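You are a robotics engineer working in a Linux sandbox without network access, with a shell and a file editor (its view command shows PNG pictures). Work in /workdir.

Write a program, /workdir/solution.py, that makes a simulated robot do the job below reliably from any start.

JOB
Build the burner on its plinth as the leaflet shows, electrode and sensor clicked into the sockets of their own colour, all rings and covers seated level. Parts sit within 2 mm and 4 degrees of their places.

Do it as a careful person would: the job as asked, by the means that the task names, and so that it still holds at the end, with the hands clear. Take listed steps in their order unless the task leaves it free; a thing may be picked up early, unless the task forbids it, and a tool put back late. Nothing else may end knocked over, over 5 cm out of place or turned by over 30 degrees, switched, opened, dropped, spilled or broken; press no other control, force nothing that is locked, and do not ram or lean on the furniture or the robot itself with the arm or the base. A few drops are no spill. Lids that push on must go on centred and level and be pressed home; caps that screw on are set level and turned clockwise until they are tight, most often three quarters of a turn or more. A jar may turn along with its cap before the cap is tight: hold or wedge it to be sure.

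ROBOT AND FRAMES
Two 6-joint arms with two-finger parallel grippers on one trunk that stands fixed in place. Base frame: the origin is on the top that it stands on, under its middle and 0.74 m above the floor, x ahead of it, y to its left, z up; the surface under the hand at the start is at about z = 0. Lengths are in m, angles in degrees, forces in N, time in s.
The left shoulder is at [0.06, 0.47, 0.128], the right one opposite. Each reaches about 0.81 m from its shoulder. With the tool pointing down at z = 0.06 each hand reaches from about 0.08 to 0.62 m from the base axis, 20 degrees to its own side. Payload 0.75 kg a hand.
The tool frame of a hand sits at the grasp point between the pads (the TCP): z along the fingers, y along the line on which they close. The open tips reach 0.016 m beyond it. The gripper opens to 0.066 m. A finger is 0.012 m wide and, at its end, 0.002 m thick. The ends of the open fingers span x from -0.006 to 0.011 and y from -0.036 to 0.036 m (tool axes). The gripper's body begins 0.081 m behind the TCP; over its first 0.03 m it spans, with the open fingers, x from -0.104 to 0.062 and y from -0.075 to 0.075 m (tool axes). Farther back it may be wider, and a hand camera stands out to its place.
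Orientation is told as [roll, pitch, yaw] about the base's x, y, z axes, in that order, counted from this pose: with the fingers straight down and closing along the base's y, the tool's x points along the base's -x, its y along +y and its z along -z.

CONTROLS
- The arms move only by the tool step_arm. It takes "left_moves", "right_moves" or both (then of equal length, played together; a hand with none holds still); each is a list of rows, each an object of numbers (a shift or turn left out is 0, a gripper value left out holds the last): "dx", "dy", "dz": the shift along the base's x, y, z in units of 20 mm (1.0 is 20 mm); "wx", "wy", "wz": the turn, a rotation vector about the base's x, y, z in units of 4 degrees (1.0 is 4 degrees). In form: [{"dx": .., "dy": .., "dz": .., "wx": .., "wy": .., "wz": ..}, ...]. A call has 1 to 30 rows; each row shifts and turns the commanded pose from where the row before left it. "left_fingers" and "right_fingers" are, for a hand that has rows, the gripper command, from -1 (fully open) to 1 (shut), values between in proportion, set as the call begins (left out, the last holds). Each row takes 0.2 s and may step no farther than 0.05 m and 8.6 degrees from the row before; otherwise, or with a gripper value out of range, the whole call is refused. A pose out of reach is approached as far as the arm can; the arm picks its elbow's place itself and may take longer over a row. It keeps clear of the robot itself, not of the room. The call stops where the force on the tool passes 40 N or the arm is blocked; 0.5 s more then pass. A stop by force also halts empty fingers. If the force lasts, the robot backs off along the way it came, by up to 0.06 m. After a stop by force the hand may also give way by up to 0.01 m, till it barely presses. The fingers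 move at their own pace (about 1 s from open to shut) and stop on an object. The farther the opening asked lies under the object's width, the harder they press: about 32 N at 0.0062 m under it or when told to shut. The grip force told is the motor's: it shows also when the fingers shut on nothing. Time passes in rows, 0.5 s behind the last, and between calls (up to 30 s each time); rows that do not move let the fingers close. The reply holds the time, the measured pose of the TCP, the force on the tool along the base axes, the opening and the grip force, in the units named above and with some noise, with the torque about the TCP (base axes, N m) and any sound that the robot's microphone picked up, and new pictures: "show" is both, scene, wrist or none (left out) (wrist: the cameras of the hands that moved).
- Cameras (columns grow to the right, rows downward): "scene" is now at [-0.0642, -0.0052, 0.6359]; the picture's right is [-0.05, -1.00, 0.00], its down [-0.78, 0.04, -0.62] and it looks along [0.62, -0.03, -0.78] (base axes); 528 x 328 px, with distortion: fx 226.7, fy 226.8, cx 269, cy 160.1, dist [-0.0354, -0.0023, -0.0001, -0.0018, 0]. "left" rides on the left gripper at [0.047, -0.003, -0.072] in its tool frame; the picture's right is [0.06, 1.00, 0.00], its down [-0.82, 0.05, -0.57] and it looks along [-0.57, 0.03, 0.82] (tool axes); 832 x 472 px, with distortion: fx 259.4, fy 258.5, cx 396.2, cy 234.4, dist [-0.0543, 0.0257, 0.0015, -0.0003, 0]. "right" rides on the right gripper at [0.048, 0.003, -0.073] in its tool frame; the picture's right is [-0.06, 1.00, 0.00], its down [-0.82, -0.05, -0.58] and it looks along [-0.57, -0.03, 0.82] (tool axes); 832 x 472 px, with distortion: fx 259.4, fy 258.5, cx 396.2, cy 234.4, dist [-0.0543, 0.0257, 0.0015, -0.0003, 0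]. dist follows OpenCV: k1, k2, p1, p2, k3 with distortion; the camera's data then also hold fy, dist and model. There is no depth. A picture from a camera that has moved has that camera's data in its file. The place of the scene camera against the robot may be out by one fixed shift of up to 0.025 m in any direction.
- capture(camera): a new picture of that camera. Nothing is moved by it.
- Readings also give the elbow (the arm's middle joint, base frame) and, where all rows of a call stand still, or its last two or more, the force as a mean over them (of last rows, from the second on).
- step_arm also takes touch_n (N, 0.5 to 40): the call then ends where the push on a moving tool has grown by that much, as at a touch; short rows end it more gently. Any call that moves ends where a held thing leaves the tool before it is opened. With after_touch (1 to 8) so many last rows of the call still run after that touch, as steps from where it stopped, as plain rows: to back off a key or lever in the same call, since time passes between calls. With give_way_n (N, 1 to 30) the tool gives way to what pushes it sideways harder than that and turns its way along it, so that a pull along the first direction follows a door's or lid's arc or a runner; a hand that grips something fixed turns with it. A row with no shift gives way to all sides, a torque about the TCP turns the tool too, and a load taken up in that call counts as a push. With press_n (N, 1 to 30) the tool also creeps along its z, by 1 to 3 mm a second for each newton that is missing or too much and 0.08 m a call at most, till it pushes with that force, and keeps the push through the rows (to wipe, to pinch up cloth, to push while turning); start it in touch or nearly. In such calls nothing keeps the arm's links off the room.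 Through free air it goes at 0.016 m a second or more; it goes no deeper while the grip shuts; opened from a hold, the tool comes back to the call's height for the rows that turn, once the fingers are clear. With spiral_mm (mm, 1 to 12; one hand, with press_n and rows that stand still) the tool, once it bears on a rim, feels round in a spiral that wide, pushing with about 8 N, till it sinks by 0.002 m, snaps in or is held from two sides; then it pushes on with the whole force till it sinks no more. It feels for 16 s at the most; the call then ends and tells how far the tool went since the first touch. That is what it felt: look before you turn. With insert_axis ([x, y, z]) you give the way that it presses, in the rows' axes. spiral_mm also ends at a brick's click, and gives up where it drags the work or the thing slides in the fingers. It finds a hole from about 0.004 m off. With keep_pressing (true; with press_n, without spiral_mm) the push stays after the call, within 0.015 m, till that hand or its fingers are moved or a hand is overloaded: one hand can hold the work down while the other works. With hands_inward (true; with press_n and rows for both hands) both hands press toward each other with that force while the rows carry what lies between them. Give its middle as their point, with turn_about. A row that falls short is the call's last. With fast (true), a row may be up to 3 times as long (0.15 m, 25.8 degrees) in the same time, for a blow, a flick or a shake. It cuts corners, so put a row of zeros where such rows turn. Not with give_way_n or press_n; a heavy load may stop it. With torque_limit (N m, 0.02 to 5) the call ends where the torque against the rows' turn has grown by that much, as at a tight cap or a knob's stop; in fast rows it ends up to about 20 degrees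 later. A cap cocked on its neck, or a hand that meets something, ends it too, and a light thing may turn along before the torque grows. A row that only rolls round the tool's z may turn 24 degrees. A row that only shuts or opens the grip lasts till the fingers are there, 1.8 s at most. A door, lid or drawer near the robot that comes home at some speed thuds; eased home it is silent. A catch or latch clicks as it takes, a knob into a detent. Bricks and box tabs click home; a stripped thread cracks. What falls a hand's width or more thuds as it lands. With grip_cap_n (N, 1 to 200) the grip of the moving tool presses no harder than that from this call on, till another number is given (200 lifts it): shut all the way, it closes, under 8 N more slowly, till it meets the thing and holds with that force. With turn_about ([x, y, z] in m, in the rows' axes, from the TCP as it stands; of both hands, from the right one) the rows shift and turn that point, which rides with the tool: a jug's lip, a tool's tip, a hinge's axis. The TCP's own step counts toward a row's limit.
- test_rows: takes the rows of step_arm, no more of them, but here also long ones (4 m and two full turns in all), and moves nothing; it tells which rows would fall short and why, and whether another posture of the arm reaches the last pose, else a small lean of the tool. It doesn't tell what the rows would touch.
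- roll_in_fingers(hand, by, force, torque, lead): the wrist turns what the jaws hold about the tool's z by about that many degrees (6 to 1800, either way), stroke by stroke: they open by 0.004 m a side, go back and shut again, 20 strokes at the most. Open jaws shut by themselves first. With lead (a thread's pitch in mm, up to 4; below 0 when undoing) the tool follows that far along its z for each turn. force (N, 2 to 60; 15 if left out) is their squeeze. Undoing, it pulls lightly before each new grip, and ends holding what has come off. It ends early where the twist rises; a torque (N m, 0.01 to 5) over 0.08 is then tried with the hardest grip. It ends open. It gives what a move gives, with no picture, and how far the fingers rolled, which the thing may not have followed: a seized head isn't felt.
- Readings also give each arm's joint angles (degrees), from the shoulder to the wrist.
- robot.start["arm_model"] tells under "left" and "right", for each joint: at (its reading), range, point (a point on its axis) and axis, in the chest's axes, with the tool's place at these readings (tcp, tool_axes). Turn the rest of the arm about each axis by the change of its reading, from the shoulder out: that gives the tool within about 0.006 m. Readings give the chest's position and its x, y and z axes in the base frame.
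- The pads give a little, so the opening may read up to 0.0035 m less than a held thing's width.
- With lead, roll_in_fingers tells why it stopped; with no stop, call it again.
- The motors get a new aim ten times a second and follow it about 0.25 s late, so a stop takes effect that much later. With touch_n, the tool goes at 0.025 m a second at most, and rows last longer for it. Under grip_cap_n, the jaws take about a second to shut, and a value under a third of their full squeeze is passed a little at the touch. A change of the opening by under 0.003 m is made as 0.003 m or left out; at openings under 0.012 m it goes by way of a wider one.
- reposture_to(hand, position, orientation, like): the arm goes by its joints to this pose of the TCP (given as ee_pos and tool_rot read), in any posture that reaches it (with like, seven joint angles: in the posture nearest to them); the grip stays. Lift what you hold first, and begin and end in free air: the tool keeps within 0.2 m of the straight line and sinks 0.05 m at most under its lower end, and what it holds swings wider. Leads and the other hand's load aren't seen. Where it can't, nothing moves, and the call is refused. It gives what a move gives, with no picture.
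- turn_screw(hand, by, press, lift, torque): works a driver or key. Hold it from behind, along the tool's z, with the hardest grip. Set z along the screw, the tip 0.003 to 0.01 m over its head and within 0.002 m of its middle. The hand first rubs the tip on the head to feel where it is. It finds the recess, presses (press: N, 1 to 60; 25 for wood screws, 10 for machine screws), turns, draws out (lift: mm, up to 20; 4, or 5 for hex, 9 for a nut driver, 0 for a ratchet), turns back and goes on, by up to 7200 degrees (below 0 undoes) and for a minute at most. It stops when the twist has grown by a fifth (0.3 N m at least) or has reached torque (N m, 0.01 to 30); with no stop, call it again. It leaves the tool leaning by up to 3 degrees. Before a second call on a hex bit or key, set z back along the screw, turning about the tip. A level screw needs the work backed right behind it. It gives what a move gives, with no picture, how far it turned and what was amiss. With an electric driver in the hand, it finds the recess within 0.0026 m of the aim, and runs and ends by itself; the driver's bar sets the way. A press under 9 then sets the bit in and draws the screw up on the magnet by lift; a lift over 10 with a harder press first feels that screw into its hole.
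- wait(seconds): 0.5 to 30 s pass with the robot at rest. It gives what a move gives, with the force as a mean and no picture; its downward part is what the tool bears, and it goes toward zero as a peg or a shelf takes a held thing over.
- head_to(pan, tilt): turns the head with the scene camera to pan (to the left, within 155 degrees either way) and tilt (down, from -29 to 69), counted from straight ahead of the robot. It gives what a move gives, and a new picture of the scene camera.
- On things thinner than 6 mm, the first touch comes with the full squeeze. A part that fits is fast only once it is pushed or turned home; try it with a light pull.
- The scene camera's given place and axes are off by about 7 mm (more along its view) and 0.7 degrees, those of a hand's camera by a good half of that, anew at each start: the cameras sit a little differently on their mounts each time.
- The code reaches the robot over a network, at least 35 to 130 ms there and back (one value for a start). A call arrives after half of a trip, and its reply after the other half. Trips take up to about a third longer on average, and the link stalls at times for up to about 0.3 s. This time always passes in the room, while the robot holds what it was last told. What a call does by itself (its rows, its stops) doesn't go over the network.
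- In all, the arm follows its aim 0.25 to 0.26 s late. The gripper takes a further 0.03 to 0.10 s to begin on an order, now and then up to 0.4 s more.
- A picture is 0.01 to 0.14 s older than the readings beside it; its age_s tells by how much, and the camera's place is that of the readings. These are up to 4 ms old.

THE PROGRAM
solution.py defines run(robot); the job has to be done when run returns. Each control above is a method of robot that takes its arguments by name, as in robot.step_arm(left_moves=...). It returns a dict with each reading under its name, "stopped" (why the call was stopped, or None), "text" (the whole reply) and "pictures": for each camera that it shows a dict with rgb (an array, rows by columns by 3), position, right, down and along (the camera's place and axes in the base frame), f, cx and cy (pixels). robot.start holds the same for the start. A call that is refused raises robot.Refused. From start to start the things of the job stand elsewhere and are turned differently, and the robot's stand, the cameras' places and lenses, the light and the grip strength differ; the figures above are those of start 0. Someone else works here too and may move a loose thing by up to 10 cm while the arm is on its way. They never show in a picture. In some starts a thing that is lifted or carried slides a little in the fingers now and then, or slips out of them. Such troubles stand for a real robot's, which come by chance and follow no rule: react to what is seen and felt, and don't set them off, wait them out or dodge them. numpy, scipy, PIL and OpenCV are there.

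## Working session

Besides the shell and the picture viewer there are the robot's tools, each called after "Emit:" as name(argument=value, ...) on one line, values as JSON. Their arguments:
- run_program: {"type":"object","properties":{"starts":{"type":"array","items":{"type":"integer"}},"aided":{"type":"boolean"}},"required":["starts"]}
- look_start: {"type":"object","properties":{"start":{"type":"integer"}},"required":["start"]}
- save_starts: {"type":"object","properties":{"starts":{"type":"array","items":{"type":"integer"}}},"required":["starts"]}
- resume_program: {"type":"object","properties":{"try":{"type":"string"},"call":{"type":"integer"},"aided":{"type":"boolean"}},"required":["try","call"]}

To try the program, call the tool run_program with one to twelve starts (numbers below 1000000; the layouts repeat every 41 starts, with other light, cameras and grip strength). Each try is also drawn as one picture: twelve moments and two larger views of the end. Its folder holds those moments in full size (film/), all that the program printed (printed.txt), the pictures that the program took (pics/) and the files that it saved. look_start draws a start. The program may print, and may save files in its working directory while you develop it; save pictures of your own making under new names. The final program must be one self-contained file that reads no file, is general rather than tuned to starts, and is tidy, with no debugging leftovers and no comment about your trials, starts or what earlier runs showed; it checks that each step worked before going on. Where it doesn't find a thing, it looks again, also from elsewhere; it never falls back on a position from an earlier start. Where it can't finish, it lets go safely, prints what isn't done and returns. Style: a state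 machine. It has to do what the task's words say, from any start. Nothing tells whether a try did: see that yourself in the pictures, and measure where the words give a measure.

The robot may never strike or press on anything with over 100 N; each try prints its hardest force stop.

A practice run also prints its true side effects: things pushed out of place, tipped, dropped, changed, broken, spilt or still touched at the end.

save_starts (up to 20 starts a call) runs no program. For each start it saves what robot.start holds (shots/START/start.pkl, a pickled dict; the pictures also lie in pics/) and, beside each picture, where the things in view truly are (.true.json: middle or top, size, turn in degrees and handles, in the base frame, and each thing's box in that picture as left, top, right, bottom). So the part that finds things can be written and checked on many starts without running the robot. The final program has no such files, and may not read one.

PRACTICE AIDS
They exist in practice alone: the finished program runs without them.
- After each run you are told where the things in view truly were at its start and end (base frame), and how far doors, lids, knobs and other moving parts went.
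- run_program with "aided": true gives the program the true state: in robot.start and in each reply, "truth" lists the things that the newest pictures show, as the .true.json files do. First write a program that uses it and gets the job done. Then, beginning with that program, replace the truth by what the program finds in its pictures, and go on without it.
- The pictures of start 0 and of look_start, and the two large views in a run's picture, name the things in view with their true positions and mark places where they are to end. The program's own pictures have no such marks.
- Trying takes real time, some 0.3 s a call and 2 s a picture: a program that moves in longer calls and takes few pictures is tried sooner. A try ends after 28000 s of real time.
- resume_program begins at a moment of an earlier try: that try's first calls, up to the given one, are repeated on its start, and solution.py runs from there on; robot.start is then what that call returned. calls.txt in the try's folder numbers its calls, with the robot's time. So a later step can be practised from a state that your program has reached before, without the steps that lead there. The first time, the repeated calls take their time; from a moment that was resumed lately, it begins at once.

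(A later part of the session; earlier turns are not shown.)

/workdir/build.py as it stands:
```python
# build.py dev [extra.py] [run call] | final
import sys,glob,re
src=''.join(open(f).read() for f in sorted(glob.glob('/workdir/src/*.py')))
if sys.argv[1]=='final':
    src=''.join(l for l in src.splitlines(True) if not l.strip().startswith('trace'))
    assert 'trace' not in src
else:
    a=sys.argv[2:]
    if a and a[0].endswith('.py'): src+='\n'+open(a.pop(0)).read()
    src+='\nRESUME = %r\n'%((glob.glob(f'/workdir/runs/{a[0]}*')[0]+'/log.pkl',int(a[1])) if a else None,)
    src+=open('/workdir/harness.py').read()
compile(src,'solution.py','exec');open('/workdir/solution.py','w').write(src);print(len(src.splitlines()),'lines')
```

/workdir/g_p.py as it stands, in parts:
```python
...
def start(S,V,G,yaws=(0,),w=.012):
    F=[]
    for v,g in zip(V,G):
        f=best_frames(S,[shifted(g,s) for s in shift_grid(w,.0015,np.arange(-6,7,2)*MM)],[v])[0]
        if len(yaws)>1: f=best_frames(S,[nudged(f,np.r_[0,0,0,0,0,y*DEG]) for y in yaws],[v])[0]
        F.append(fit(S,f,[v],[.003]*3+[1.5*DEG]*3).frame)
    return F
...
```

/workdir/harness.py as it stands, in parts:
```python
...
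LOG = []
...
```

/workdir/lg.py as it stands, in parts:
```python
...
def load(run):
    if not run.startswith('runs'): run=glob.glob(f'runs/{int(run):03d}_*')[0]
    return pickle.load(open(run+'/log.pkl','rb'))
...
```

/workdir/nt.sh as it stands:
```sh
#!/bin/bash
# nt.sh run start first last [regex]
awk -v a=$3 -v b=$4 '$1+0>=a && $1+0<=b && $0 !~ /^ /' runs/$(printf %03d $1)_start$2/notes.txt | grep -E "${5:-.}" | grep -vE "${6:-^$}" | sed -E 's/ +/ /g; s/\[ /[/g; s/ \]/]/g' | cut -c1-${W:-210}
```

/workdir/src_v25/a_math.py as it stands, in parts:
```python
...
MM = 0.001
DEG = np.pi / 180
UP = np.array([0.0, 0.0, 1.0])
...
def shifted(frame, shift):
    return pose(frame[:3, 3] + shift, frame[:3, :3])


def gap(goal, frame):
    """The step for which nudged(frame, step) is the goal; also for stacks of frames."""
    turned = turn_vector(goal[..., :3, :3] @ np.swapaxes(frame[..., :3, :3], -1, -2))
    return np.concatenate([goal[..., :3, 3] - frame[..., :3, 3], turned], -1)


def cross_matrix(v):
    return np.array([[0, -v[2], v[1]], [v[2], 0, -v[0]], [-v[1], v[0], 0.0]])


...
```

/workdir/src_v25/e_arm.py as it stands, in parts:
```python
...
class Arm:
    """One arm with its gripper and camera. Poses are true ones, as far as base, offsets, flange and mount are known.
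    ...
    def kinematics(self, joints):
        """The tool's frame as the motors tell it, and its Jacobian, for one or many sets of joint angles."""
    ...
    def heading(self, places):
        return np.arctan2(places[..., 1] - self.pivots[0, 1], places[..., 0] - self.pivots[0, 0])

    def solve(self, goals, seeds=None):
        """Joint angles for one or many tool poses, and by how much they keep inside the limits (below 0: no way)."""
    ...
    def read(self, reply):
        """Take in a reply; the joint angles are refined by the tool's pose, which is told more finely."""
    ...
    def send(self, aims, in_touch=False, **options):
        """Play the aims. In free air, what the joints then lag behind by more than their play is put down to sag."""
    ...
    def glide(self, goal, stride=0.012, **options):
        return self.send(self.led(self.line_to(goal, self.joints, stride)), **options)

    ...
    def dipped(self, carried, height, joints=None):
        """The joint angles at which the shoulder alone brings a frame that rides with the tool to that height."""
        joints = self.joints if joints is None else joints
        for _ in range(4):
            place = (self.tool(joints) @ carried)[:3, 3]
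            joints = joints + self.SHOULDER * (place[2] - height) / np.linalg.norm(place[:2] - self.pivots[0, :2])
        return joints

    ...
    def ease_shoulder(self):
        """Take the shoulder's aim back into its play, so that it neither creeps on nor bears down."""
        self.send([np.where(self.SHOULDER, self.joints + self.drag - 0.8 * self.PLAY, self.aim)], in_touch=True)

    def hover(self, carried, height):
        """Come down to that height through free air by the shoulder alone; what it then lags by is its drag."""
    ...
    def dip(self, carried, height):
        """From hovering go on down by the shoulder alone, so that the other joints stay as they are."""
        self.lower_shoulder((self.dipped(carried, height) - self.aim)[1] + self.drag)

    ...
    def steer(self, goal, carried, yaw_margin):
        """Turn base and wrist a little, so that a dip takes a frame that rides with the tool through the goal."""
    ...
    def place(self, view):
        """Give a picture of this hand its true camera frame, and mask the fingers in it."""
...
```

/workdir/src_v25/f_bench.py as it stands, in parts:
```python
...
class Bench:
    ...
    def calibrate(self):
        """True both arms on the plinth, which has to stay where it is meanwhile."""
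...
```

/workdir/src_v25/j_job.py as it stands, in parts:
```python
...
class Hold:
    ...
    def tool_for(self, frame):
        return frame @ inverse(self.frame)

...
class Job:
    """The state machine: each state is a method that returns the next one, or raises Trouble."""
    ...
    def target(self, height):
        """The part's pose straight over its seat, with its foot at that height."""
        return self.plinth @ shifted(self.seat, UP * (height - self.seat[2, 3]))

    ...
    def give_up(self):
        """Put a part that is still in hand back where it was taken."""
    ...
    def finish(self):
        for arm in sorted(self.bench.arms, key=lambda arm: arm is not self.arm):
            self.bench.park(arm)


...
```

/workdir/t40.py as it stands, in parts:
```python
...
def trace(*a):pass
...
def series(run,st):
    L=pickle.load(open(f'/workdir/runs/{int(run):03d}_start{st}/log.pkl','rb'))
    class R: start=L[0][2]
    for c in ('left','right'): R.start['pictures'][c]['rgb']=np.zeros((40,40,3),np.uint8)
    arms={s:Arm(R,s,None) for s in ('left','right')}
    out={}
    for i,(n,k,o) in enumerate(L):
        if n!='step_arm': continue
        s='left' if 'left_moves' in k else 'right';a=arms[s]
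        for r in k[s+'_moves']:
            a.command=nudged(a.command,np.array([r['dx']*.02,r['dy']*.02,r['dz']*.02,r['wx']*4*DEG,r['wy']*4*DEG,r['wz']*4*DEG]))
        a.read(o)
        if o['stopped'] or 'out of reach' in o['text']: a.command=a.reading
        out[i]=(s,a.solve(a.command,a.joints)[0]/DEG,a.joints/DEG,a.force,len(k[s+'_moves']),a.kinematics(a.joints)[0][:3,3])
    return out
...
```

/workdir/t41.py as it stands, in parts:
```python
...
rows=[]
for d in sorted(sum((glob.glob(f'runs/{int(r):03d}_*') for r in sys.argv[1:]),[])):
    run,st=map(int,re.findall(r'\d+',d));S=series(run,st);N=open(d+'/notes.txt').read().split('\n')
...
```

```bash
cd /workdir; cat > t42.py <<'EOF'
# which carries over better from one rest to the next: the sag in joint angles or in the base frame?
import sys,glob,re,numpy as np,pickle
import t40
from t40 import *
E={k:[] for k in ('j','c')};size=[];SG=[]
for d in sorted(sum((glob.glob(f'runs/{int(r):03d}_*') for r in sys.argv[1:]),[])):
    run,st=map(int,re.findall(r'\d+',d));S=series(run,st)
    L=pickle.load(open(d+'/log.pkl','rb'))
    class R: start=L[0][2]
    for c in ('left','right'): R.start['pictures'][c]['rgb']=np.zeros((40,40,3),np.uint8)
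    arms={s:Arm(R,s,None) for s in ('left','right')}
    last={};lastq={}
    for i,(s,c,q,f,n,p) in S.items():
        a=arms[s];dq=q-lastq.get(s,q);lastq[s]=q
        if n<3 or p[2]<0.09 or np.abs(dq[[1,2,4]]).min()<2: continue
        centre=q+np.sign(dq)*np.array([.2,1.2,.35,.2,.2,.2])
        sj=centre-c; sc=gap(a.kinematics(centre*DEG)[0],a.kinematics(c*DEG)[0])
        SG.append(np.r_[sj,sc[:3]/MM,st,s=='left'])
        if s in last:
            J=a.kinematics(centre*DEG)[1]
            E['j'].append(J@((sj-last[s][0])*DEG));E['c'].append(sc-last[s][1]);size.append(np.abs(dq).max())
        last[s]=(sj,sc)
size=np.array(size)
for k in E:
    e=np.array(E[k])/np.repeat((MM,DEG),3)
    for lo,hi in ((0,15),(15,40),(40,400)):
        m=(size>=lo)&(size<hi);print(k,lo,m.sum(),np.sqrt((e[m]**2).mean(0)),np.median(np.abs(e[m]),0))
SG=np.array(SG);print(SG.mean(0),SG.std(0))
for st in sorted(set(SG[:,9]))[:8]:
    for l in (0,1):
        m=(SG[:,9]==st)&(SG[:,10]==l);print(st,l,SG[m,:9].mean(0),SG[m,:9].std(0))
EOF
python3 t42.py 25
```

```text
j 0 115 [ 2.20  1.53  5.97  0.59  0.66  0.46] [ 1.56  0.85  3.68  0.42  0.45  0.32]
j 15 230 [ 1.96  1.91  3.86  0.51  0.59  0.48] [ 1.05  1.31  2.33  0.26  0.37  0.28]
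j 40 431 [ 3.12  2.31  9.89  0.99  1.19  0.51] [ 1.86  1.36  8.50  0.69  0.76  0.30]
c 0 115 [ 1.80  1.27  5.52  0.52  0.69  0.37] [ 1.36  0.75  3.43  0.32  0.46  0.21]
c 15 230 [ 1.61  1.77  3.75  0.57  0.61  0.28] [ 1.01  1.18  2.56  0.41  0.48  0.18]
c 40 431 [  1.54   1.79  10.93   1.28   1.04   0.30] [ 1.04  1.25  9.33  1.22  0.79  0.19]
[-0.14  0.41 -0.32  0.18  0.88 -0.32 -1.31  0.34 -2.64 54.73  0.43] [  0.41   0.81   0.89   0.44   0.76   0.60   1.65   2.21   7.45  18.62   0.49]
41.0 0 [ 0.12  0.54  0.09  0.13  0.34 -0.17 -2.01  0.08 -5.52] [ 0.19  0.67  0.39  0.30  0.26  0.36  1.20  1.44  5.84]
41.0 1 [-0.16 -0.03 -0.21  0.25  0.60 -0.35 -1.05  1.52  0.04] [ 0.48  1.10  1.58  0.83  1.51  0.72  1.32  1.53  6.93]
42.0 0 [-0.25  0.29  0.44  0.28  0.29 -0.37 -2.41 -1.73 -5.23] [ 0.42  0.57  0.44  0.22  0.31  0.33  1.52  1.10  5.47]
42.0 1 [-0.52  0.04 -1.01  0.55  1.83 -0.82 -1.04  2.97  3.34] [ 0.48  0.79  0.73  0.39  0.54  0.67  0.96  1.38  6.49]
43.0 0 [-0.06  0.71 -0.02  0.12  0.56 -0.05 -1.25 -1.00 -6.67] [ 0.16  0.63  0.61  0.25  0.38  0.27  1.31  1.31  6.58]
43.0 1 [-0.34  0.29 -0.91  0.42  1.70 -0.65 -1.87  2.58  0.02] [ 0.32  1.01  0.88  0.35  0.59  0.52  1.67  1.53  7.90]
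44.0 0 [-0.15  0.42  0.21  0.13  0.55 -0.15 -1.72 -2.25 -5.48] [ 0.23  0.61  0.50  0.25  0.35  0.30  1.47  1.47  5.56]
44.0 1 [-0.29 -0.09 -0.57  0.36  1.44 -0.44 -1.98  2.52  1.80] [ 0.31  0.81  0.86  0.35  0.58  0.46  1.57  1.47  6.71]
46.0 0 [ 0.09  0.73  0.03  0.03  0.44  0.04 -1.56 -0.57 -6.57] [ 0.22  0.67  0.43  0.23  0.31  0.30  1.30  1.47  6.10]
46.0 1 [-0.46  0.08 -1.12  0.61  1.73 -0.69 -1.56  1.90  3.57] [ 0.48  1.05  0.99  0.49  0.94  0.59  1.32  1.31  6.51]
47.0 0 [ 0.13  0.90 -0.14 -0.16  0.43  0.11 -0.50 -0.32 -6.74] [ 0.23  0.58  0.40  0.24  0.28  0.32  1.30  1.58  5.41]
47.0 1 [ 0.10  0.80 -0.17  0.00  0.46 -0.06 -1.36  0.64 -7.00] [ 0.22  0.94  1.09  0.29  0.55  0.27  1.47  1.62  7.39]
48.0 0 [-0.28  0.58 -0.32  0.17  0.78 -0.33 -0.29 -1.46 -3.19] [ 0.24  0.57  0.48  0.27  0.37  0.33  1.69  1.28  5.71]
48.0 1 [-0.28  0.29 -1.01  0.32  1.70 -0.61 -0.88  1.97  1.88] [ 0.32  0.79  0.73  0.40  0.53  0.57  1.21  1.29  6.48]
50.0 0 [ 0.06  0.24  0.24  0.07  0.63 -0.11 -3.19 -1.42 -4.62] [ 0.24  0.71  0.49  0.29  0.40  0.31  1.38  1.37  6.49]
50.0 1 [-0.77 -0.22 -0.27  0.99  1.09 -1.21 -1.49  3.54  1.30] [ 0.64  0.89  1.30  0.69  1.01  0.77  0.71  1.30  6.91]
```

```bash
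cd /workdir; cat > t43.py <<'EOF'
import sys,glob,re,numpy as np
from t40 import series
np.set_printoptions(precision=2,suppress=True,linewidth=220,sign=' ',floatmode='fixed')
D=[]
for d in sorted(sum((glob.glob(f'runs/{int(r):03d}_*') for r in sys.argv[1:]),[])):
    run,st=map(int,re.findall(r'\d+',d));S=series(run,st);N=open(d+'/notes.txt').read().split('\n')
    k=next(k for k,l in enumerate(N) if 'dipped' in l);i=int(N[k].split()[0]);s,c,q,f,n,p=S[i];s,c1,q1,*_=S[i+1]
    sunk=next(l for l in N[k:] if 'sunk' in l)
    D.append((c1-q1)-(c-q))
    print(d[5:],'dq',(q1-q),'dlag',D[-1],re.findall(r'\[.*?\]',N[k])[0],re.findall(r'\[.*?\]',sunk)[0])
print(np.mean(D,0),np.std(D,0))
EOF
python3 t43.py 23 25
```

```text
023_start45 dq [ 0.05 -0.03  3.38 -0.25 -4.22 -0.48] dlag [ 0.20 -0.46  0.35 -0.25 -0.21  0.62] [-0.7 -0.1 18.1] [-0.9  0.6  1.2]
023_start49 dq [-0.01 -0.01  3.00  0.09 -3.83 -0.25] dlag [ 0.08  0.03  0.36  0.20  0.03  0.57] [ 0.3 -0.7 17.7] [ 0.4 -0.5  1.5]
023_start52 dq [-0.27  1.05  1.59  0.21 -2.64  0.25] dlag [ 0.04 -0.25  0.42 -0.42 -0.35  0.15] [ 1.9 -0.4 19.4] [ 0.5 -0.8  0.7]
023_start54 dq [ 0.00  0.04  2.00  0.11 -2.50 -1.19] dlag [ 0.17  0.07  0.84 -0.18 -0.49  0.35] [-0.6  0.4 16.6] [-0.8 -0.1  3.2]
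023_start56 dq [ 0.02  0.34  2.28 -0.17 -3.08 -0.57] dlag [ 0.09 -0.09  0.37 -0.12 -0.14 -0.50] [-1.6  1.1 20.6] [-0.4  0.9  4.4]
023_start59 dq [-0.03  0.12  2.24  0.06 -2.21 -0.82] dlag [-0.26  0.09  0.43  0.41 -0.40  0.25] [ 0.5 -0.4 18.8] [-1.1 -0.8  3.8]
023_start60 dq [ 1.19  0.35  2.70 -3.19 -3.99  1.18] dlag [ 0.16 -0.03  0.42  0.26  0.02  0.86] [-1.2  0.1 23.7] [-0.9  0.1  6.1]
023_start63 dq [-0.01  0.79  1.87  0.03 -2.90 -0.17] dlag [ 0.09  0.19  0.67 -0.04 -0.74  0.01] [-0.2  0.3 18.3] [-0.4  0.   0.9]
023_start65 dq [-0.00  0.95  0.08 -0.04 -0.57  0.21] dlag [ 0.14 -0.08  0.63 -0.35 -0.63  0.34] [-0.4 -1.  10.8] [ 0.3 -0.6  1. ]
023_start69 dq [-0.01  0.06  3.40  0.15 -4.08 -0.19] dlag [-0.10  0.02  0.43  0.13 -0.24  0.04] [-0.9  0.4 19.6] [-0.5 -0.5  1.2]
023_start73 dq [ 0.07  0.18  3.13 -0.19 -3.16 -0.28] dlag [-0.02  0.13 -0.11 -0.26  0.45  0.33] [ 0.9 -0.8 22.9] [-0.3 -1.   4.8]
023_start80 dq [-0.04  0.51  2.15  0.05 -3.16 -0.01] dlag [-0.27  0.01  0.19  0.40 -0.21  0.13] [-0.5 -1.  19.3] [-0.1 -0.7  0.7]
025_start102 dq [ 0.03  0.36  2.30 -0.10 -2.67  0.52] dlag [ 0.27 -0.03  0.66 -0.34 -0.46  0.12] [ 1.   0.3 16.3] [0.7 0.7 0.6]
025_start41 dq [ 0.03  0.46  2.82 -0.14 -3.53 -0.58] dlag [ 0.10  0.08  0.21 -0.56 -0.11  0.33] [-0.7 -0.3 23.9] [ 0.6 -0.2  4.8]
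025_start42 dq [ 0.17  0.50  2.69 -0.47 -3.31 -0.69] dlag [-0.04  0.05  0.01 -0.31 -0.21  0.89] [-0.6 -1.  22.4] [-1.  -0.8  3.4]
025_start43 dq [ 0.15 -0.23  3.95 -0.31 -3.75 -0.01] dlag [ 0.08 -0.73  0.02 -0.16  0.09  0.45] [ 1.4  0.7 19.2] [-0.4 -0.5  1.1]
025_start44 dq [ 0.04  1.17  1.58  0.38 -1.91 -1.43] dlag [-0.23  0.41  0.22  0.31 -0.26  0.36] [ 0.1  1.7 19.9] [-0.9 -0.6  1.3]
025_start46 dq [ 0.24  0.88  1.55 -0.49 -2.45 -0.08] dlag [ 0.18 -0.24  0.80 -0.24 -1.16  0.37] [-1.2 -0.7 15.7] [-1.2 -0.8  0.6]
025_start47 dq [ 0.02 -0.12  3.33  0.07 -3.97  0.51] dlag [-0.06 -0.55  0.42  0.29 -0.20  0.18] [-0.8 -0.5 17.5] [-0.9 -0.8  0.8]
025_start48 dq [-0.03  0.57  2.51 -0.02 -2.91  0.01] dlag [-0.08  0.17 -0.09 -0.05 -0.21  0.13] [-0.9 -0.2 19.1] [-3.9 -1.2  1.4]
025_start50 dq [ 0.09 -0.05  3.01 -0.01 -3.70 -0.03] dlag [-0.04  0.02  0.40  0.15 -0.00  1.00] [-1.1 -0.  19.5] [-1.  -0.7  3. ]
025_start51 dq [-0.12  0.09  2.21  0.23 -2.61 -1.78] dlag [-0.15 -0.19  0.87  0.55 -0.57 -0.86] [-0.4 -0.1 17.3] [0.2 0.1 1.5]
025_start53 dq [ 0.02  0.84  2.10  0.17 -3.40 -0.28] dlag [ 0.01 -0.22  0.78 -0.04 -0.75  0.24] [-0.5 -0.6 17.9] [-0.4  0.1  1. ]
025_start61 dq [ 0.16  0.14  3.80 -0.48 -4.60  1.59] dlag [ 0.17  0.05  0.07 -0.09  0.74 -0.66] [-1.   2.1 22.3] [-0.6  1.5  1.4]
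[ 0.02 -0.07  0.39 -0.03 -0.25  0.24] [ 0.15  0.24  0.28  0.29  0.38  0.43]
```

```bash
cd /workdir; W=230 ./nt.sh 23 60 280 303 . "swing|search|allows"; echo; W=230 ./nt.sh 25 46 325 341 . "swing|search|allows"; echo; W=230 ./nt.sh 23 56 376 395 . "swing|search|allows"
```

```text
283 401.8 hover -1.5 4 drag 2.0
285 403.3 hold 0.19 400 [0.4 0.1 1.1][0.49 0.35 0.73] slid 0.23 [0.6 0.1 1.1][-0.21 -2.28 -0.47]
285 403.3 plinth 0.42 241 [-0.1 -0.2 0.4][-0.28 -0.38 0.15]
292 409.3 steer (2.4, 0.5) 4 (0.7, 0.7) 3 (2.3, 1.1) 4 (1.4, 1.0) 34 (1.1, 0.6) 4 (0.5, 0.7) 5 (1.7, 1.0) 4 [-0.7 1.6 0.][1.11 0.62 -0.17]
293 410.1 hold 0.18 400 [-0.5 0.2 1.][-1.69 -0.2 1.1] slid 0.21 [0.4 0.2 1.1][-0.18 -2.73 -0.2]
293 410.1 plinth 0.46 218 [0.1 0.1 -0.2][-0.07 0.08 -0.16]
295 412.0 steer (1.4, 2.2) 0345 (0.7, 1.2) 0 (0.2, 1.1) [0.1 0.2 -0.][1.18 0.84 0.1]
296 412.7 hold 0.18 397 [0.5 0.1 1.1][0.72 0.52 0.57] slid 0.2 [-1.1 0.4 -1.][-0.84 -9.41 -0.05]
296 412.7 plinth 0.41 224 [-0.1 -0.3 0.][-0.13 -0.23 0.16]
296 412.7 aligned [0.2 0.5 33.2][-1.51 -2.1 0.02]
296 412.7 == insert spoked head
297 415.4 heard ['heard: pop']
297 415.4 dipped [-1.2 0.1 23.7][-1.92 -1.13 -0.39] [1.2 -3.4 5.4]
298 418.6 heard ['heard: snap']
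299 419.3 heard ['heard: pop, pop']
299 419.3 sink [0.15] [-1.4 2.8 0.5]
299 419.3 sunk [-0.9 0.1 6.1][0.99 -0.57 -0.7]

327 509.9 hover 1.2 1 drag 1.53
329 511.6 hold 0.53 316 [0.2 0.2 0.][-0.28 -0.06 0.16] slid 0.53 [0.2 0.2 0.][-0.26 -0.05 0.16]
329 511.6 plinth 0.54 200 [-0.2 0.2 0.2][-0.08 -0.25 -0.08]
336 518.1 steer (2.1, 0.6) 4 (1.2, 0.7) 4 (1.5, 0.7) 34 (1.2, 0.9) 3 (1.7, 0.7) 4 (1.2, 0.7) 4 (1.2, 0.6) 4 (0.6, 0.5) [0. 0.6 -0.][0.36 -0.5 0.33]
337 518.9 hold 0.53 316 [0.2 0.2 0.][-0.28 -0.07 0.15] slid 0.53 [0.2 0.2 0.1][-0.25 -0.06 0.14]
337 518.9 plinth 0.52 218 [0. -0.1 0.1][0.15 0.09 0.03]
337 518.9 aligned [1.8 0.7 38.][0.38 -1.96 -0.35]
337 518.9 == insert spoked head
338 522.6 heard ['heard: pop'] 1
338 522.6 dipped [-1.2 -0.7 15.7][-0.87 -0.02 -0.36] [-3.6 9. -1.8]
339 525.0 heard ['heard: snap'] 2
340 526.3 sink [-0.27] [5.1 -7.1 15.7]
340 526.3 sunk [-1.2 -0.8 0.6][-0.01 -0.02 -0.53]
341 527.1 hold 0.58 295 [0.7 0.2 0.2][-0.39 0.16 0.74] slid 0.58 [0.7 0.2 0.2][-0.4 0.11 0.73]
341 527.1 plinth 0.75 89 [-0.4 0.6 0.][-0.06 0.23 0.05]
341 527.1 in [-0.3 -1. 0.5][0.07 -0.12 -1.18]
341 527.1 == centre spoked head
341 527.1 == release spoked head

376 523.4 steer (0.9, 0.5) 3 (0.8, 0.5) 3 (1.0, 0.5) 3 (0.8, 0.5) 3 (1.5, 0.4) 34 (0.3, 0.4) [0.3 -0.1 -0.][0.29 0.01 -0.46]
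377 524.2 hold 0.58 411 [0.6 0.2 -1.3][-0.05 -0.05 1.48] slid 0.59 [0.6 0.2 -1.4][-0.06 -0.1 1.48]
377 524.2 plinth 0.54 174 [0.1 -0.4 -0.2][-0.15 -0.19 -0.09]
377 524.2 aligned [0.6 -1.1 35.9][-1.5 -0.42 0.5]
377 524.2 == insert spoked head
378 527.0 dipped [-1.6 1.1 20.6][-0.34 0.49 0.48] [-0.3 -0.1 3.1]
380 530.6 sink [0.04] [3.6 -3.9 3.8]
380 530.6 sunk [-0.4 0.9 4.4][-0.65 -0.04 0.25]
387 535.9 heard ['heard: pop']
388 536.6 heard ['heard: snap']
389 537.4 stir 9 0.39
390 538.2 sink [0.03] [-6.6 13. -0.2]
390 538.2 sunk [-0.9 0.5 1.][-0.61 0.41 0.23]
390 538.2 == centre spoked head
392 539.7 hold 0.55 352 [1.1 0.2 -1.2][-0.22 1.51 1.86] slid 0.55 [1.1 0.2 -1.3][-0.26 1.46 1.89]
392 539.7 plinth 0.49 179 [0.1 0.2 -0.][0.21 -0.41 -0.16]
392 539.7 in [-0.6 -0.5 1.6][0.3 0.21 -0.11]
392 539.7 == release spoked head
393 541.1 relaxed [-0.6 -0.7 1.8][0.28 0.16 -0.22] [5.9 -9.6 -0.9]
394 542.0 grip 0.030700000000000005 0.0307
394 542.0 let go [-1.2 -0.5 2.1][0.31 0.33 -0.19] [0.8 -0.7 -2.7]
```

```bash
cd /workdir; cat > ex15.py <<'EOF'
# free-air descents with the head in hand, by several laws
def _slide(arm, goal, carried, used, stride, cap, log):
    weights = 1 / np.array([0.6 * MM] * 2 + [2 * MM] + [1.3 * DEG] * 3)
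    top = (arm.tool() @ carried)[2, 3]
    for height in np.linspace(top, goal[2, 3], int((top - goal[2, 3]) / stride) + 2)[1:]:
        tool = arm.tool()
        error = gap(shifted(goal, UP * (height - goal[2, 3])), tool @ carried) * weights
        jacobian = arm.kinematics(arm.joints + arm.offsets)[1]
        jacobian[:3] -= cross_matrix(tool[:3, :3] @ carried[:3, 3]) @ jacobian[3:]
        u = used.copy()
        for _ in range(2):
            step, columns = np.zeros(6), (jacobian * weights[:, None])[:, u]
            step[u] = np.linalg.solve(columns.T @ columns + np.eye(u.sum()) * 0.3 / DEG ** 2, columns.T @ error)
            u = u & (np.abs(step) > np.array([0.06, 0, 0.05, 0.12, 0.05, 0.2]) * DEG); u[1] &= step[1] > 0.1 * DEG
        step = step * u
        lead = np.clip((arm.aim - arm.joints) * np.sign(step), 0.7 * arm.PLAY, cap * arm.PLAY)
        arm.send([np.where(step, arm.joints + step + np.sign(step) * lead, arm.aim)], in_touch=True)
        log()

def run(robot):
    job = Job(robot)
    job.calibrate()
    for part in job.table.parts[:3]: part.seat = part.seat - UP * 0.03
    state = job.survey
    job.table.next_part = lambda: job.table.parts[3]
    while state != job.align:
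        trace('==', state.__name__)
        try: state = state()
        except Trouble as t: trace('SETBACK', t); state = job.survey
    arm, part, hold = job.arm, job.part, job.hold
    lift = 12 * MM
    OUT = []
    for rep in range(3):
        for variant in ('old', 'B', 'S', 'E', 'Bfine'):
            arm.glide(hold.tool_for(job.target(0.125)), 8 * MM)
            level = part.entry if variant in ('old', 'B', 'Bfine') else part.seat[2] + 10 * MM if variant == 'S' else part.clear
            entering = arm.solve(hold.tool_for(job.target(level + lift)), arm.joints)[0]
            if variant in ('B', 'Bfine'): entering = arm.solve(hold.tool_for(job.target(part.clear + 6 * MM + lift)), arm.joints)[0]
            for height in (30 * MM, 17 * MM):
                arm.glide(arm.tool(arm.dipped(hold.frame, part.clear + lift + height, entering)), 6 * MM)
            arm.hover(hold.frame, job.target(part.clear + lift + 6 * MM)[2, 3])
            arm.ease_shoulder()
            arm.send([arm.aim], in_touch=True)
            track = []
            log = lambda: track.append((len(LOG) - 1, gap(hold.place(), job.target(part.seat[2] + lift)), arm.heading(hold.place()[:3, 3]), arm.joints, arm.aim))
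            job.steer(part.entry + lift if variant == 'old' else hold.place()[2, 3])
            arm.send([arm.aim], in_touch=True)
            log()
            goal = job.target(part.seat[2] + lift)
            if variant == 'old':
                arm.dip(hold.frame, job.target(part.entry + lift - 4 * MM)[2, 3]); log()
                arm.glide(hold.tool_for(goal), 2 * MM, in_touch=True); log()
            else:
                used = np.array({'S': [1, 1, 0, 1, 1, 1], 'E': [1, 0, 1, 1, 1, 1]}.get(variant, [1] * 6), bool)
                _slide(arm, goal, hold.frame, used, 1.5 * MM if variant == 'Bfine' else 3 * MM, 2.5, log)
            OUT.append((variant, track))
            trace('VAR', variant, [(round(t[1][2] / MM), round(np.hypot(*t[1][:2]) / MM, 1)) for t in track])
            pickle.dump(OUT, open('slides.pkl', 'wb'))
    job.give_up(); job.finish()
EOF
python3 build.py dev ex15.py
```

```text
1886 lines
```

Emit:
run_program(starts=[46,48,61,56,65,51])

```text
start 46: the program ran to its end; ended at 89 s after 48 calls; force stops 0; side effects: none; picture: runs/026_start46/film.png
truly, at the start (base frame, m): burner plinth middle [0.3, -0.02, 0.023], turned -90.0 degrees; mixing tube middle [0.173, 0.07, 0.017], turned -178.0 degrees; spoked burner head middle [0.47, 0.296, 0.023], turned 84.0 degrees; brass flame ring middle [0.294, 0.387, 0.019], turned 119.0 degrees; black cover ring middle [0.416, -0.292, 0.019], turned 93.0 degrees; small brass crown middle [0.3, -0.361, 0.022], turned 38.0 degrees; small black cover middle [0.191, -0.226, 0.02], turned 134.0 degrees; spark electrode middle [0.435, -0.385, 0.036], turned -90.0 degrees; flame sensor middle [0.375, -0.385, 0.036], turned -90.0 degrees; burner leaflet middle [0.605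, -0.02, 0.133], turned -90.0 degrees; burner parts board middle [0.34, -0.3, 0.012], turned -90.0 degrees; burner ring board middle [0.33, 0.28, 0.006], turned -89.0 degrees
truly, at the end (base frame, m): burner plinth middle [0.387, -0.038, 0.023], turned -88.0 degrees; mixing tube middle [0.173, 0.07, 0.017], turned -178.0 degrees; spoked burner head middle [0.47, 0.296, 0.023], turned 84.0 degrees; brass flame ring middle [0.294, 0.387, 0.019], turned 119.0 degrees; black cover ring middle [0.416, -0.292, 0.019], turned 93.0 degrees; small brass crown middle [0.3, -0.361, 0.022], turned 38.0 degrees; small black cover middle [0.191, -0.226, 0.02], turned 134.0 degrees; spark electrode middle [0.435, -0.385, 0.036], turned -90.0 degrees; flame sensor middle [0.375, -0.385, 0.036], turned -90.0 degrees; burner parts board middle [0.34, -0.3, 0.012], turned -90.0 degrees; burner ring board middle [0.33, 0.28, 0.006], turned -89.0 degrees; teal t-shirt middle [0.245, -0.648, 0.022], its own corners (two of the hem, then the upper outer ends) [[0.268, -0.699, 0.003], [0.239, -0.644, 0.002], [0.307, -0.616, 0.001], [0.13, -0.692, 0.001]], the middle of its top edge [0.21, -0.603, 0.002], 22% lying open
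Traceback (most recent call last):
  File "solution.py", line 1884, in run
    try: real_run(Recorder(robot))
         ~~~~~~~~^^^^^^^^^^^^^^^^^
  File "solution.py", line 1800, in run
    job.calibrate()
    ~~~~~~~~~~~~~^^
  File "solution.py", line 1468, in calibrate
    self.bench.calibrate()
    ~~~~~~~~~~~~~~~~~~~~^^
  File "solution.py", line 888, in calibrate
    raise Trouble('the plinth was moved')
<run_path>.Trouble: the plinth was moved

start 48: the program ran to its end; ended at 573 s after 485 calls; force stops 0; side effects: none; picture: runs/026_start48/film.png
truly, at the start (base frame, m): burner plinth middle [0.3, -0.02, 0.023], turned -90.0 degrees; mixing tube middle [0.15, 0.17, 0.017], turned -3.0 degrees; spoked burner head middle [0.322, 0.233, 0.023], turned 108.0 degrees; brass flame ring middle [0.267, 0.408, 0.019], turned -131.0 degrees; black cover ring middle [0.403, -0.266, 0.019], turned -170.0 degrees; small brass crown middle [0.432, -0.484, 0.01], turned 84.0 degrees; small black cover middle [0.159, -0.216, 0.008], turned -156.0 degrees; spark electrode middle [0.435, -0.385, 0.036], turned -90.0 degrees; flame sensor middle [0.375, -0.385, 0.036], turned -90.0 degrees; burner parts board middle [0.34, -0.3, 0.012], turned -90.0 degrees; burner ring board middle [0.321, 0.265, 0.006], turned -92.0 degrees; burner leaflet middle [0.615, -0.067, 0.133], turned -91.0 degrees
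truly, at the end (base frame, m): burner plinth middle [0.3, -0.02, 0.023], turned -90.0 degrees; mixing tube middle [0.15, 0.17, 0.017], turned -3.0 degrees; spoked burner head middle [0.3, -0.019, 0.05], turned -85.0 degrees; brass flame ring middle [0.267, 0.408, 0.019], turned -131.0 degrees; black cover ring middle [0.403, -0.266, 0.019], turned -170.0 degrees; small brass crown middle [0.432, -0.484, 0.01], turned 84.0 degrees; small black cover middle [0.159, -0.216, 0.008], turned -156.0 degrees; spark electrode middle [0.435, -0.385, 0.036], turned -90.0 degrees; flame sensor middle [0.375, -0.385, 0.036], turned -90.0 degrees; burner parts board middle [0.34, -0.3, 0.012], turned -90.0 degrees; burner ring board middle [0.321, 0.265, 0.006], turned -92.0 degrees; teal t-shirt middle [0.246, -0.648, 0.022], its own corners (two of the hem, then the upper outer ends) [[0.269, -0.698, 0.003], [0.24, -0.644, 0.002], [0.307, -0.615, 0.001], [0.131, -0.692, 0.001]], the middle of its top edge [0.21, -0.603, 0.002], 22% lying open

start 61: the program ran to its end; ended at 480 s after 409 calls; force stops 0; side effects: none; picture: runs/026_start61/film.png
truly, at the start (base frame, m): burner plinth middle [0.373, -0.021, 0.023], turned 7.0 degrees; mixing tube middle [0.225, 0.082, 0.013], turned -179.0 degrees; spoked burner head middle [0.41, 0.2, 0.023], turned -50.0 degrees; brass flame ring middle [0.294, 0.423, 0.016], turned 170.0 degrees; black cover ring middle [0.39, -0.275, 0.019], turned 109.0 degrees; small brass crown middle [0.234, -0.39, 0.022], turned -163.0 degrees; small black cover middle [0.159, -0.236, 0.008], turned 168.0 degrees; spark electrode middle [0.435, -0.385, 0.036], turned -90.0 degrees; flame sensor middle [0.375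, -0.385, 0.036], turned -90.0 degrees; burner parts board middle [0.34, -0.3, 0.012], turned -90.0 degrees; burner ring board middle [0.34, 0.26, 0.006], turned -90.0 degrees; teal t-shirt middle [0.246, -0.648, 0.022], its own corners (two of the hem, then the upper outer ends) [[0.269, -0.698, 0.003], [0.24, -0.644, 0.002], [0.307, -0.615, 0.001], [0.131, -0.692, 0.001]], the middle of its top edge [0.21, -0.603, 0.002], 22% lying open
truly, at the end (base frame, m): burner plinth middle [0.373, -0.021, 0.023], turned 7.0 degrees; mixing tube middle [0.225, 0.082, 0.013], turned -179.0 degrees; spoked burner head middle [0.385, -0.009, 0.056], turned 3.0 degrees; brass flame ring middle [0.294, 0.423, 0.016], turned 170.0 degrees; black cover ring middle [0.39, -0.275, 0.019], turned 109.0 degrees; small brass crown middle [0.234, -0.39, 0.022], turned -163.0 degrees; small black cover middle [0.159, -0.236, 0.008], turned 168.0 degrees; spark electrode middle [0.435, -0.385, 0.036], turned -90.0 degrees; flame sensor middle [0.375, -0.385, 0.036], turned -90.0 degrees; burner leaflet middle [0.605, -0.02, 0.133], turned -90.0 degrees; burner ring board middle [0.34, 0.26, 0.006], turned -90.0 degrees; burner parts board middle [0.34, -0.3, 0.012], turned -90.0 degrees; teal t-shirt middle [0.246, -0.648, 0.022], its own corners (two of the hem, then the upper outer ends) [[0.269, -0.698, 0.003], [0.24, -0.644, 0.002], [0.307, -0.615, 0.001], [0.131, -0.692, 0.001]], the middle of its top edge [0.21, -0.603, 0.002], 22% lying open
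tion.py", line 1884, in run
    try: real_run(Recorder(robot))
         ~~~~~~~~^^^^^^^^^^^^^^^^^
  File "solution.py", line 1813, in run
    arm.glide(hold.tool_for(job.target(0.125)), 8 * MM)
    ~~~~~~~~~^^^^^^^^^^^^^^^^^^^^^^^^^^^^^^^^^^^^^^^^^^
  File "solution.py", line 685, in glide
    return self.send(self.led(self.line_to(goal, self.joints, stride)), **options)
           ~~~~~~~~~^^^^^^^^^^^^^^^^^^^^^^^^^^^^^^^^^^^^^^^^^^^^^^^^^^^^^^^^^^^^^^
  File "solution.py", line 651, in send
    raise Trouble('the arm was stopped on its way')
<run_path>.Trouble: the arm was stopped on its way

start 56: the program ran to its end; ended at 520 s after 461 calls; force stops 0; side effects: none; picture: runs/026_start56/film.png
truly, at the start (base frame, m): burner plinth middle [0.317, -0.015, 0.023], turned 9.0 degrees; mixing tube middle [0.154, 0.097, 0.017], turned -15.0 degrees; spoked burner head middle [0.452, 0.299, 0.023], turned 94.0 degrees; brass flame ring middle [0.302, 0.367, 0.019], turned -86.0 degrees; black cover ring middle [0.405, -0.24, 0.019], turned -90.0 degrees; small brass crown middle [0.254, -0.441, 0.022], turned 63.0 degrees; small black cover middle [0.284, -0.275, 0.02], turned -164.0 degrees; spark electrode middle [0.435, -0.385, 0.036], turned -90.0 degrees; flame sensor middle [0.375, -0.385, 0.036], turned -90.0 degrees; burner parts board middle [0.34, -0.3, 0.012], turned -90.0 degrees; burner ring board middle [0.34, 0.26, 0.006], turned -90.0 degrees; burner leaflet middle [0.615, -0.01, 0.133], turned -89.0 degrees
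truly, at the end (base frame, m): burner plinth middle [0.317, -0.015, 0.023], turned 9.0 degrees; mixing tube middle [0.154, 0.097, 0.017], turned -15.0 degrees; spoked burner head middle [0.452, 0.3, 0.023], turned 91.0 degrees; brass flame ring middle [0.302, 0.367, 0.019], turned -86.0 degrees; black cover ring middle [0.405, -0.24, 0.019], turned -90.0 degrees; small brass crown middle [0.254, -0.441, 0.022], turned 63.0 degrees; small black cover middle [0.284, -0.275, 0.02], turned -164.0 degrees; spark electrode middle [0.435, -0.385, 0.036], turned -90.0 degrees; flame sensor middle [0.375, -0.385, 0.036], turned -90.0 degrees; burner parts board middle [0.34, -0.3, 0.012], turned -90.0 degrees; burner ring board middle [0.34, 0.26, 0.006], turned -90.0 degrees; teal t-shirt middle [0.246, -0.648, 0.022], its own corners (two of the hem, then the upper outer ends) [[0.269, -0.698, 0.003], [0.24, -0.644, 0.002], [0.307, -0.615, 0.001], [0.131, -0.692, 0.001]], the middle of its top edge [0.21, -0.603, 0.002], 22% lying open

start 65: the program ran to its end; ended at 537 s after 481 calls; force stops 0; side effects: none; picture: runs/026_start65/film.png
truly, at the start (base frame, m): burner plinth middle [0.3, -0.07, 0.023], turned -90.0 degrees; mixing tube middle [0.201, 0.091, 0.029], turned 58.0 degrees; spoked burner head middle [0.405, 0.151, 0.023], turned -49.0 degrees; brass flame ring middle [0.291, 0.363, 0.017], turned 81.0 degrees; black cover ring middle [0.393, -0.27, 0.019], turned -58.0 degrees; small brass crown middle [0.31, -0.436, 0.022], turned 50.0 degrees; small black cover middle [0.19, -0.289, 0.02], turned -148.0 degrees; spark electrode middle [0.435, -0.435, 0.036], turned -90.0 degrees; flame sensor middle [0.375, -0.435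, 0.036], turned -90.0 degrees; burner parts board middle [0.34, -0.35, 0.012], turned -90.0 degrees; burner ring board middle [0.334, 0.21, 0.006], turned -89.0 degrees; teal t-shirt middle [0.246, -0.698, 0.022], its own corners (two of the hem, then the upper outer ends) [[0.269, -0.748, 0.003], [0.24, -0.694, 0.002], [0.307, -0.665, 0.001], [0.131, -0.742, 0.001]], the middle of its top edge [0.21, -0.653, 0.002], 22% lying open; burner leaflet middle [0.609, -0.019, 0.133], turned -89.0 degrees
truly, at the end (base frame, m): burner plinth middle [0.3, -0.07, 0.023], turned -90.0 degrees; mixing tube middle [0.201, 0.091, 0.029], turned 58.0 degrees; spoked burner head middle [0.407, 0.148, 0.023], turned -43.0 degrees; brass flame ring middle [0.291, 0.363, 0.017], turned 81.0 degrees; black cover ring middle [0.393, -0.27, 0.019], turned -58.0 degrees; small brass crown middle [0.31, -0.436, 0.022], turned 50.0 degrees; small black cover middle [0.19, -0.289, 0.02], turned -148.0 degrees; spark electrode middle [0.435, -0.435, 0.036], turned -90.0 degrees; flame sensor middle [0.375, -0.435, 0.036], turned -90.0 degrees; burner parts board middle [0.34, -0.35, 0.012], turned -90.0 degrees; burner ring board middle [0.334, 0.21, 0.006], turned -89.0 degrees; teal t-shirt middle [0.246, -0.698, 0.022], its own corners (two of the hem, then the upper outer ends) [[0.269, -0.748, 0.003], [0.24, -0.694, 0.002], [0.307, -0.665, 0.001], [0.131, -0.742, 0.001]], the middle of its top edge [0.21, -0.653, 0.002], 22% lying open

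start 51: the program ran to its end; ended at 542 s after 449 calls; force stops 0; side effects: none; picture: runs/026_start51/film.png
truly, at the start (base frame, m): burner plinth middle [0.34, -0.022, 0.023], turned 171.0 degrees; mixing tube middle [0.249, 0.148, 0.029], turned 171.0 degrees; spoked burner head middle [0.41, 0.2, 0.023], turned -50.0 degrees; brass flame ring middle [0.3, 0.325, 0.019], turned -90.0 degrees; black cover ring middle [0.405, -0.24, 0.019], turned -90.0 degrees; small brass crown middle [0.272, -0.348, 0.022], turned 73.0 degrees; small black cover middle [0.207, -0.23, 0.02], turned 164.0 degrees; spark electrode middle [0.435, -0.385, 0.036], turned -90.0 degrees; flame sensor middle [0.375, -0.385, 0.036], turned -90.0 degrees; burner parts board middle [0.34, -0.3, 0.012], turned -90.0 degrees; burner leaflet middle [0.618, -0.034, 0.133], turned -90.0 degrees; burner ring board middle [0.34, 0.26, 0.006], turned -90.0 degrees; teal t-shirt middle [0.246, -0.648, 0.022], its own corners (two of the hem, then the upper outer ends) [[0.269, -0.698, 0.003], [0.24, -0.644, 0.002], [0.307, -0.615, 0.001], [0.131, -0.692, 0.001]], the middle of its top edge [0.21, -0.603, 0.002], 22% lying open
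truly, at the end (base frame, m): burner plinth middle [0.34, -0.022, 0.023], turned 171.0 degrees; mixing tube middle [0.249, 0.148, 0.029], turned 171.0 degrees; spoked burner head middle [0.412, 0.198, 0.023], turned -44.0 degrees; brass flame ring middle [0.3, 0.325, 0.019], turned -90.0 degrees; black cover ring middle [0.405, -0.24, 0.019], turned -90.0 degrees; small brass crown middle [0.272, -0.348, 0.022], turned 73.0 degrees; small black cover middle [0.207, -0.23, 0.02], turned 164.0 degrees; spark electrode middle [0.435, -0.385, 0.036], turned -90.0 degrees; flame sensor middle [0.375, -0.385, 0.036], turned -90.0 degrees; burner parts board middle [0.34, -0.3, 0.012], turned -90.0 degrees; burner ring board middle [0.34, 0.26, 0.006], turned -90.0 degrees; teal t-shirt middle [0.246, -0.648, 0.022], its own corners (two of the hem, then the upper outer ends) [[0.269, -0.698, 0.003], [0.24, -0.644, 0.002], [0.307, -0.615, 0.001], [0.131, -0.692, 0.001]], the middle of its top edge [0.21, -0.603, 0.002], 22% lying open
```

```bash
cd /workdir; cat > t44.py <<'EOF'
import glob,pickle,numpy as np,sys,collections
np.set_printoptions(precision=2,suppress=True,linewidth=220,sign=' ',floatmode='fixed')
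R=collections.defaultdict(list)
for f in sorted(glob.glob(f'runs/{int(sys.argv[1]):03d}_*/slides.pkl')):
    for v,tr in pickle.load(open(f,'rb')):
        P=[]
        for call,g,h,q,aim in tr:
            c,s=np.cos(h),np.sin(h);P.append((g[2]*1e3,(c*g[0]+s*g[1])*1e3,(-s*g[0]+c*g[1])*1e3,np.degrees(np.hypot(*g[3:5])),np.degrees(g[5])))
        P=np.array(P);m=P[:,0]<23.5;m[0]=False
        if not m.any(): continue
        R[v].append((np.hypot(P[m,1],P[m,2]).max(),np.hypot(P[m,1],P[m,2]).mean(),P[m,1].mean(),np.abs(P[m,1]).max(),np.abs(P[m,2]).max(),P[m,3].max(),np.abs(P[m,4]).max(),P[-1,0]))
print('max mean radialmean radmax latmax tilt yaw zend')
for v,r in R.items():
    r=np.array(r);print(v,len(r),r.mean(0),'worst',np.sort(r[:,0])[::-1][:6])
EOF
python3 t44.py 26; grep -h "VAR\|!!" runs/026_start48/notes.txt | cut -c1-220; grep -h "VAR\|!!" runs/026_start61/notes.txt | cut -c1-220 | tail -4; python3 - <<'EOF'
import pickle
for st in (48,61):
    L=pickle.load(open(f'/workdir/runs/026_start{st}/log.pkl','rb'))
    last=None
    for i,(n,k,o) in enumerate(L):
        if 'left_opening' in o:
            if last is not None and abs(o['left_opening']-last)>0.0004 and i>80: print(st,i,o['clock'],o['left_opening'],o['left_ee_pos'],[l for l in o['text'].split('\n') if 'heard' in l],o['stopped'])
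            last=o['left_opening']
EOF
```

```text
max mean radialmean radmax latmax tilt yaw zend
old 15 [ 2.93  2.27 -1.98  2.82  0.77  0.50  0.31 -0.87] worst [ 4.09  4.00  3.59  3.40  3.34  3.07]
B 15 [ 3.37  1.52 -1.04  3.33  0.81  0.88  0.26 -2.39] worst [ 5.62  5.04  4.60  3.68  3.59  3.41]
S 15 [ 2.05  1.10  0.74  1.99  0.84  1.83  0.37 -0.47] worst [ 3.76  2.98  2.65  2.37  2.20  2.09]
E 14 [ 3.37  1.82 -1.33  3.25  1.12  2.74  0.50 -1.21] worst [ 5.05  4.61  4.44  4.00  3.84  3.81]
Bfine 14 [ 3.78  1.50 -0.95  3.72  1.14  0.82  0.32 -1.60] worst [ 5.37  5.30  4.66  4.48  4.29  4.22]
155 264.7 VAR old [(35, np.float64(1.0)), (20, np.float64(0.8)), (-3, np.float64(3.4))]
174 282.4 VAR B [(36, np.float64(0.3)), (35, np.float64(0.7)), (28, np.float64(0.9)), (26, np.float64(0.1)), (25, np.float64(1.2)), (19, np.float64(1.6)), (19, np.float64(0.4)), (15, np.float64(0.9)), (12, np.float64(0.4
194 301.4 VAR S [(36, np.float64(0.5)), (37, np.float64(2.1)), (33, np.float64(0.6)), (29, np.float64(0.6)), (22, np.float64(1.0)), (22, np.float64(1.5)), (21, np.float64(0.6)), (16, np.float64(1.0)), (14, np.float64(1.6
216 321.5 VAR E [(33, np.float64(0.4)), (24, np.float64(3.4)), (24, np.float64(0.8)), (24, np.float64(0.3)), (18, np.float64(2.7)), (18, np.float64(0.9)), (11, np.float64(4.4)), (13, np.float64(1.2)), (5, np.float64(3.3)
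249 349.6 VAR Bfine [(34, np.float64(0.1)), (34, np.float64(0.4)), (30, np.float64(1.1)), (30, np.float64(1.3)), (26, np.float64(1.7)), (26, np.float64(0.7)), (26, np.float64(0.7)), (25, np.float64(0.8)), (22, np.float64
260 364.5 VAR old [(36, np.float64(0.6)), (15, np.float64(2.4)), (-1, np.float64(1.3))]
286 387.2 VAR B [(35, np.float64(1.4)), (35, np.float64(1.8)), (25, np.float64(3.8)), (23, np.float64(1.4)), (21, np.float64(1.5)), (16, np.float64(0.3)), (16, np.float64(0.9)), (12, np.float64(2.9)), (8, np.float64(3.0)
307 406.8 VAR S [(34, np.float64(0.9)), (35, np.float64(1.9)), (31, np.float64(0.9)), (24, np.float64(1.0)), (23, np.float64(1.2)), (19, np.float64(1.2)), (16, np.float64(0.7)), (13, np.float64(0.6)), (13, np.float64(1.2
324 423.2 !! stopped in row 1 (left hand): the held thing left the tool; the commanded pose is now the measured one []
328 426.2 VAR E [(32, np.float64(0.5)), (26, np.float64(1.7)), (25, np.float64(0.6)), (21, np.float64(1.7)), (17, np.float64(2.6)), (17, np.float64(0.5)), (12, np.float64(2.3)), (13, np.float64(0.7)), (4, np.float64(1.5)
371 462.0 VAR Bfine [(35, np.float64(1.1)), (35, np.float64(0.7)), (32, np.float64(0.7)), (32, np.float64(0.4)), (28, np.float64(0.9)), (28, np.float64(0.3)), (25, np.float64(0.6)), (23, np.float64(0.5)), (23, np.float64
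382 476.9 VAR old [(33, np.float64(1.2)), (19, np.float64(1.2)), (-1, np.float64(0.9))]
403 495.9 VAR B [(36, np.float64(0.5)), (37, np.float64(1.3)), (32, np.float64(1.0)), (25, np.float64(3.7)), (22, np.float64(2.4)), (22, np.float64(0.9)), (21, np.float64(1.3)), (13, np.float64(3.4)), (9, np.float64(2.8)
425 515.7 VAR S [(34, np.float64(0.5)), (35, np.float64(2.2)), (28, np.float64(0.9)), (26, np.float64(0.7)), (24, np.float64(1.0)), (20, np.float64(0.6)), (16, np.float64(0.2)), (15, np.float64(0.1)), (10, np.float64(0.1
446 535.0 VAR E [(35, np.float64(0.4)), (30, np.float64(1.9)), (29, np.float64(1.4)), (26, np.float64(1.5)), (24, np.float64(1.3)), (19, np.float64(1.3)), (16, np.float64(2.3)), (12, np.float64(2.6)), (9, np.float64(3.1)
482 565.6 VAR Bfine [(36, np.float64(0.5)), (35, np.float64(1.7)), (33, np.float64(0.7)), (31, np.float64(0.6)), (31, np.float64(0.5)), (24, np.float64(3.7)), (23, np.float64(3.6)), (24, np.float64(0.9)), (27, np.float64
359 431.0 VAR old [(42, np.float64(1.7)), (16, np.float64(2.4)), (1, np.float64(2.7))]
386 455.6 VAR B [(40, np.float64(0.6)), (40, np.float64(0.6)), (38, np.float64(0.4)), (36, np.float64(0.8)), (28, np.float64(2.9)), (20, np.float64(2.7)), (19, np.float64(0.6)), (18, np.float64(0.3)), (13, np.float64(2.0
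408 477.5 VAR S [(32, np.float64(0.7)), (33, np.float64(3.1)), (31, np.float64(3.1)), (23, np.float64(2.1)), (18, np.float64(2.1)), (18, np.float64(1.7)), (15, np.float64(0.7)), (11, np.float64(0.1)), (10, np.float64(1.3
409 479.9 !! stopped in row 8 (left hand): the held thing left the tool; the commanded pose is now the measured one []
48 84 152.6 0.0311 [0.3645, 0.2108, 0.0943] [] None
48 120 214.7 0.0661 [0.358, 0.2741, 0.0963] [] None
48 126 225.3 0.0311 [0.4319, 0.2616, 0.0939] [] None
48 132 231.8 0.0165 [0.4333, 0.2646, 0.0358] [] None
48 251 353.1 0.016 [0.262, 0.0167, 0.1316] [] None
48 324 423.2 0.0 [0.2623, 0.0171, 0.0848] [] stopped in row 1 (left hand): the held thing left the tool; the commanded pose is now the measured one
61 84 154.4 0.0308 [0.4609, 0.1922, 0.0958] [] None
61 93 165.5 0.0164 [0.4614, 0.1917, 0.0356] [] None
61 299 372.2 0.016 [0.4015, 0.0157, 0.0991] [] None
61 302 374.9 0.0156 [0.4043, 0.0129, 0.0983] [] None
61 303 375.7 0.016 [0.4017, 0.0162, 0.0867] [] None
61 304 376.5 0.0156 [0.4017, 0.0159, 0.0865] [] None
61 306 378.1 0.016 [0.4011, 0.0175, 0.074] [] None
61 307 378.9 0.0156 [0.4013, 0.017, 0.075] [] None
61 409 479.9 0.0 [0.4031, 0.0143, 0.1183] [] stopped in row 8 (left hand): the held thing left the tool; the commanded pose is now the measured one
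```

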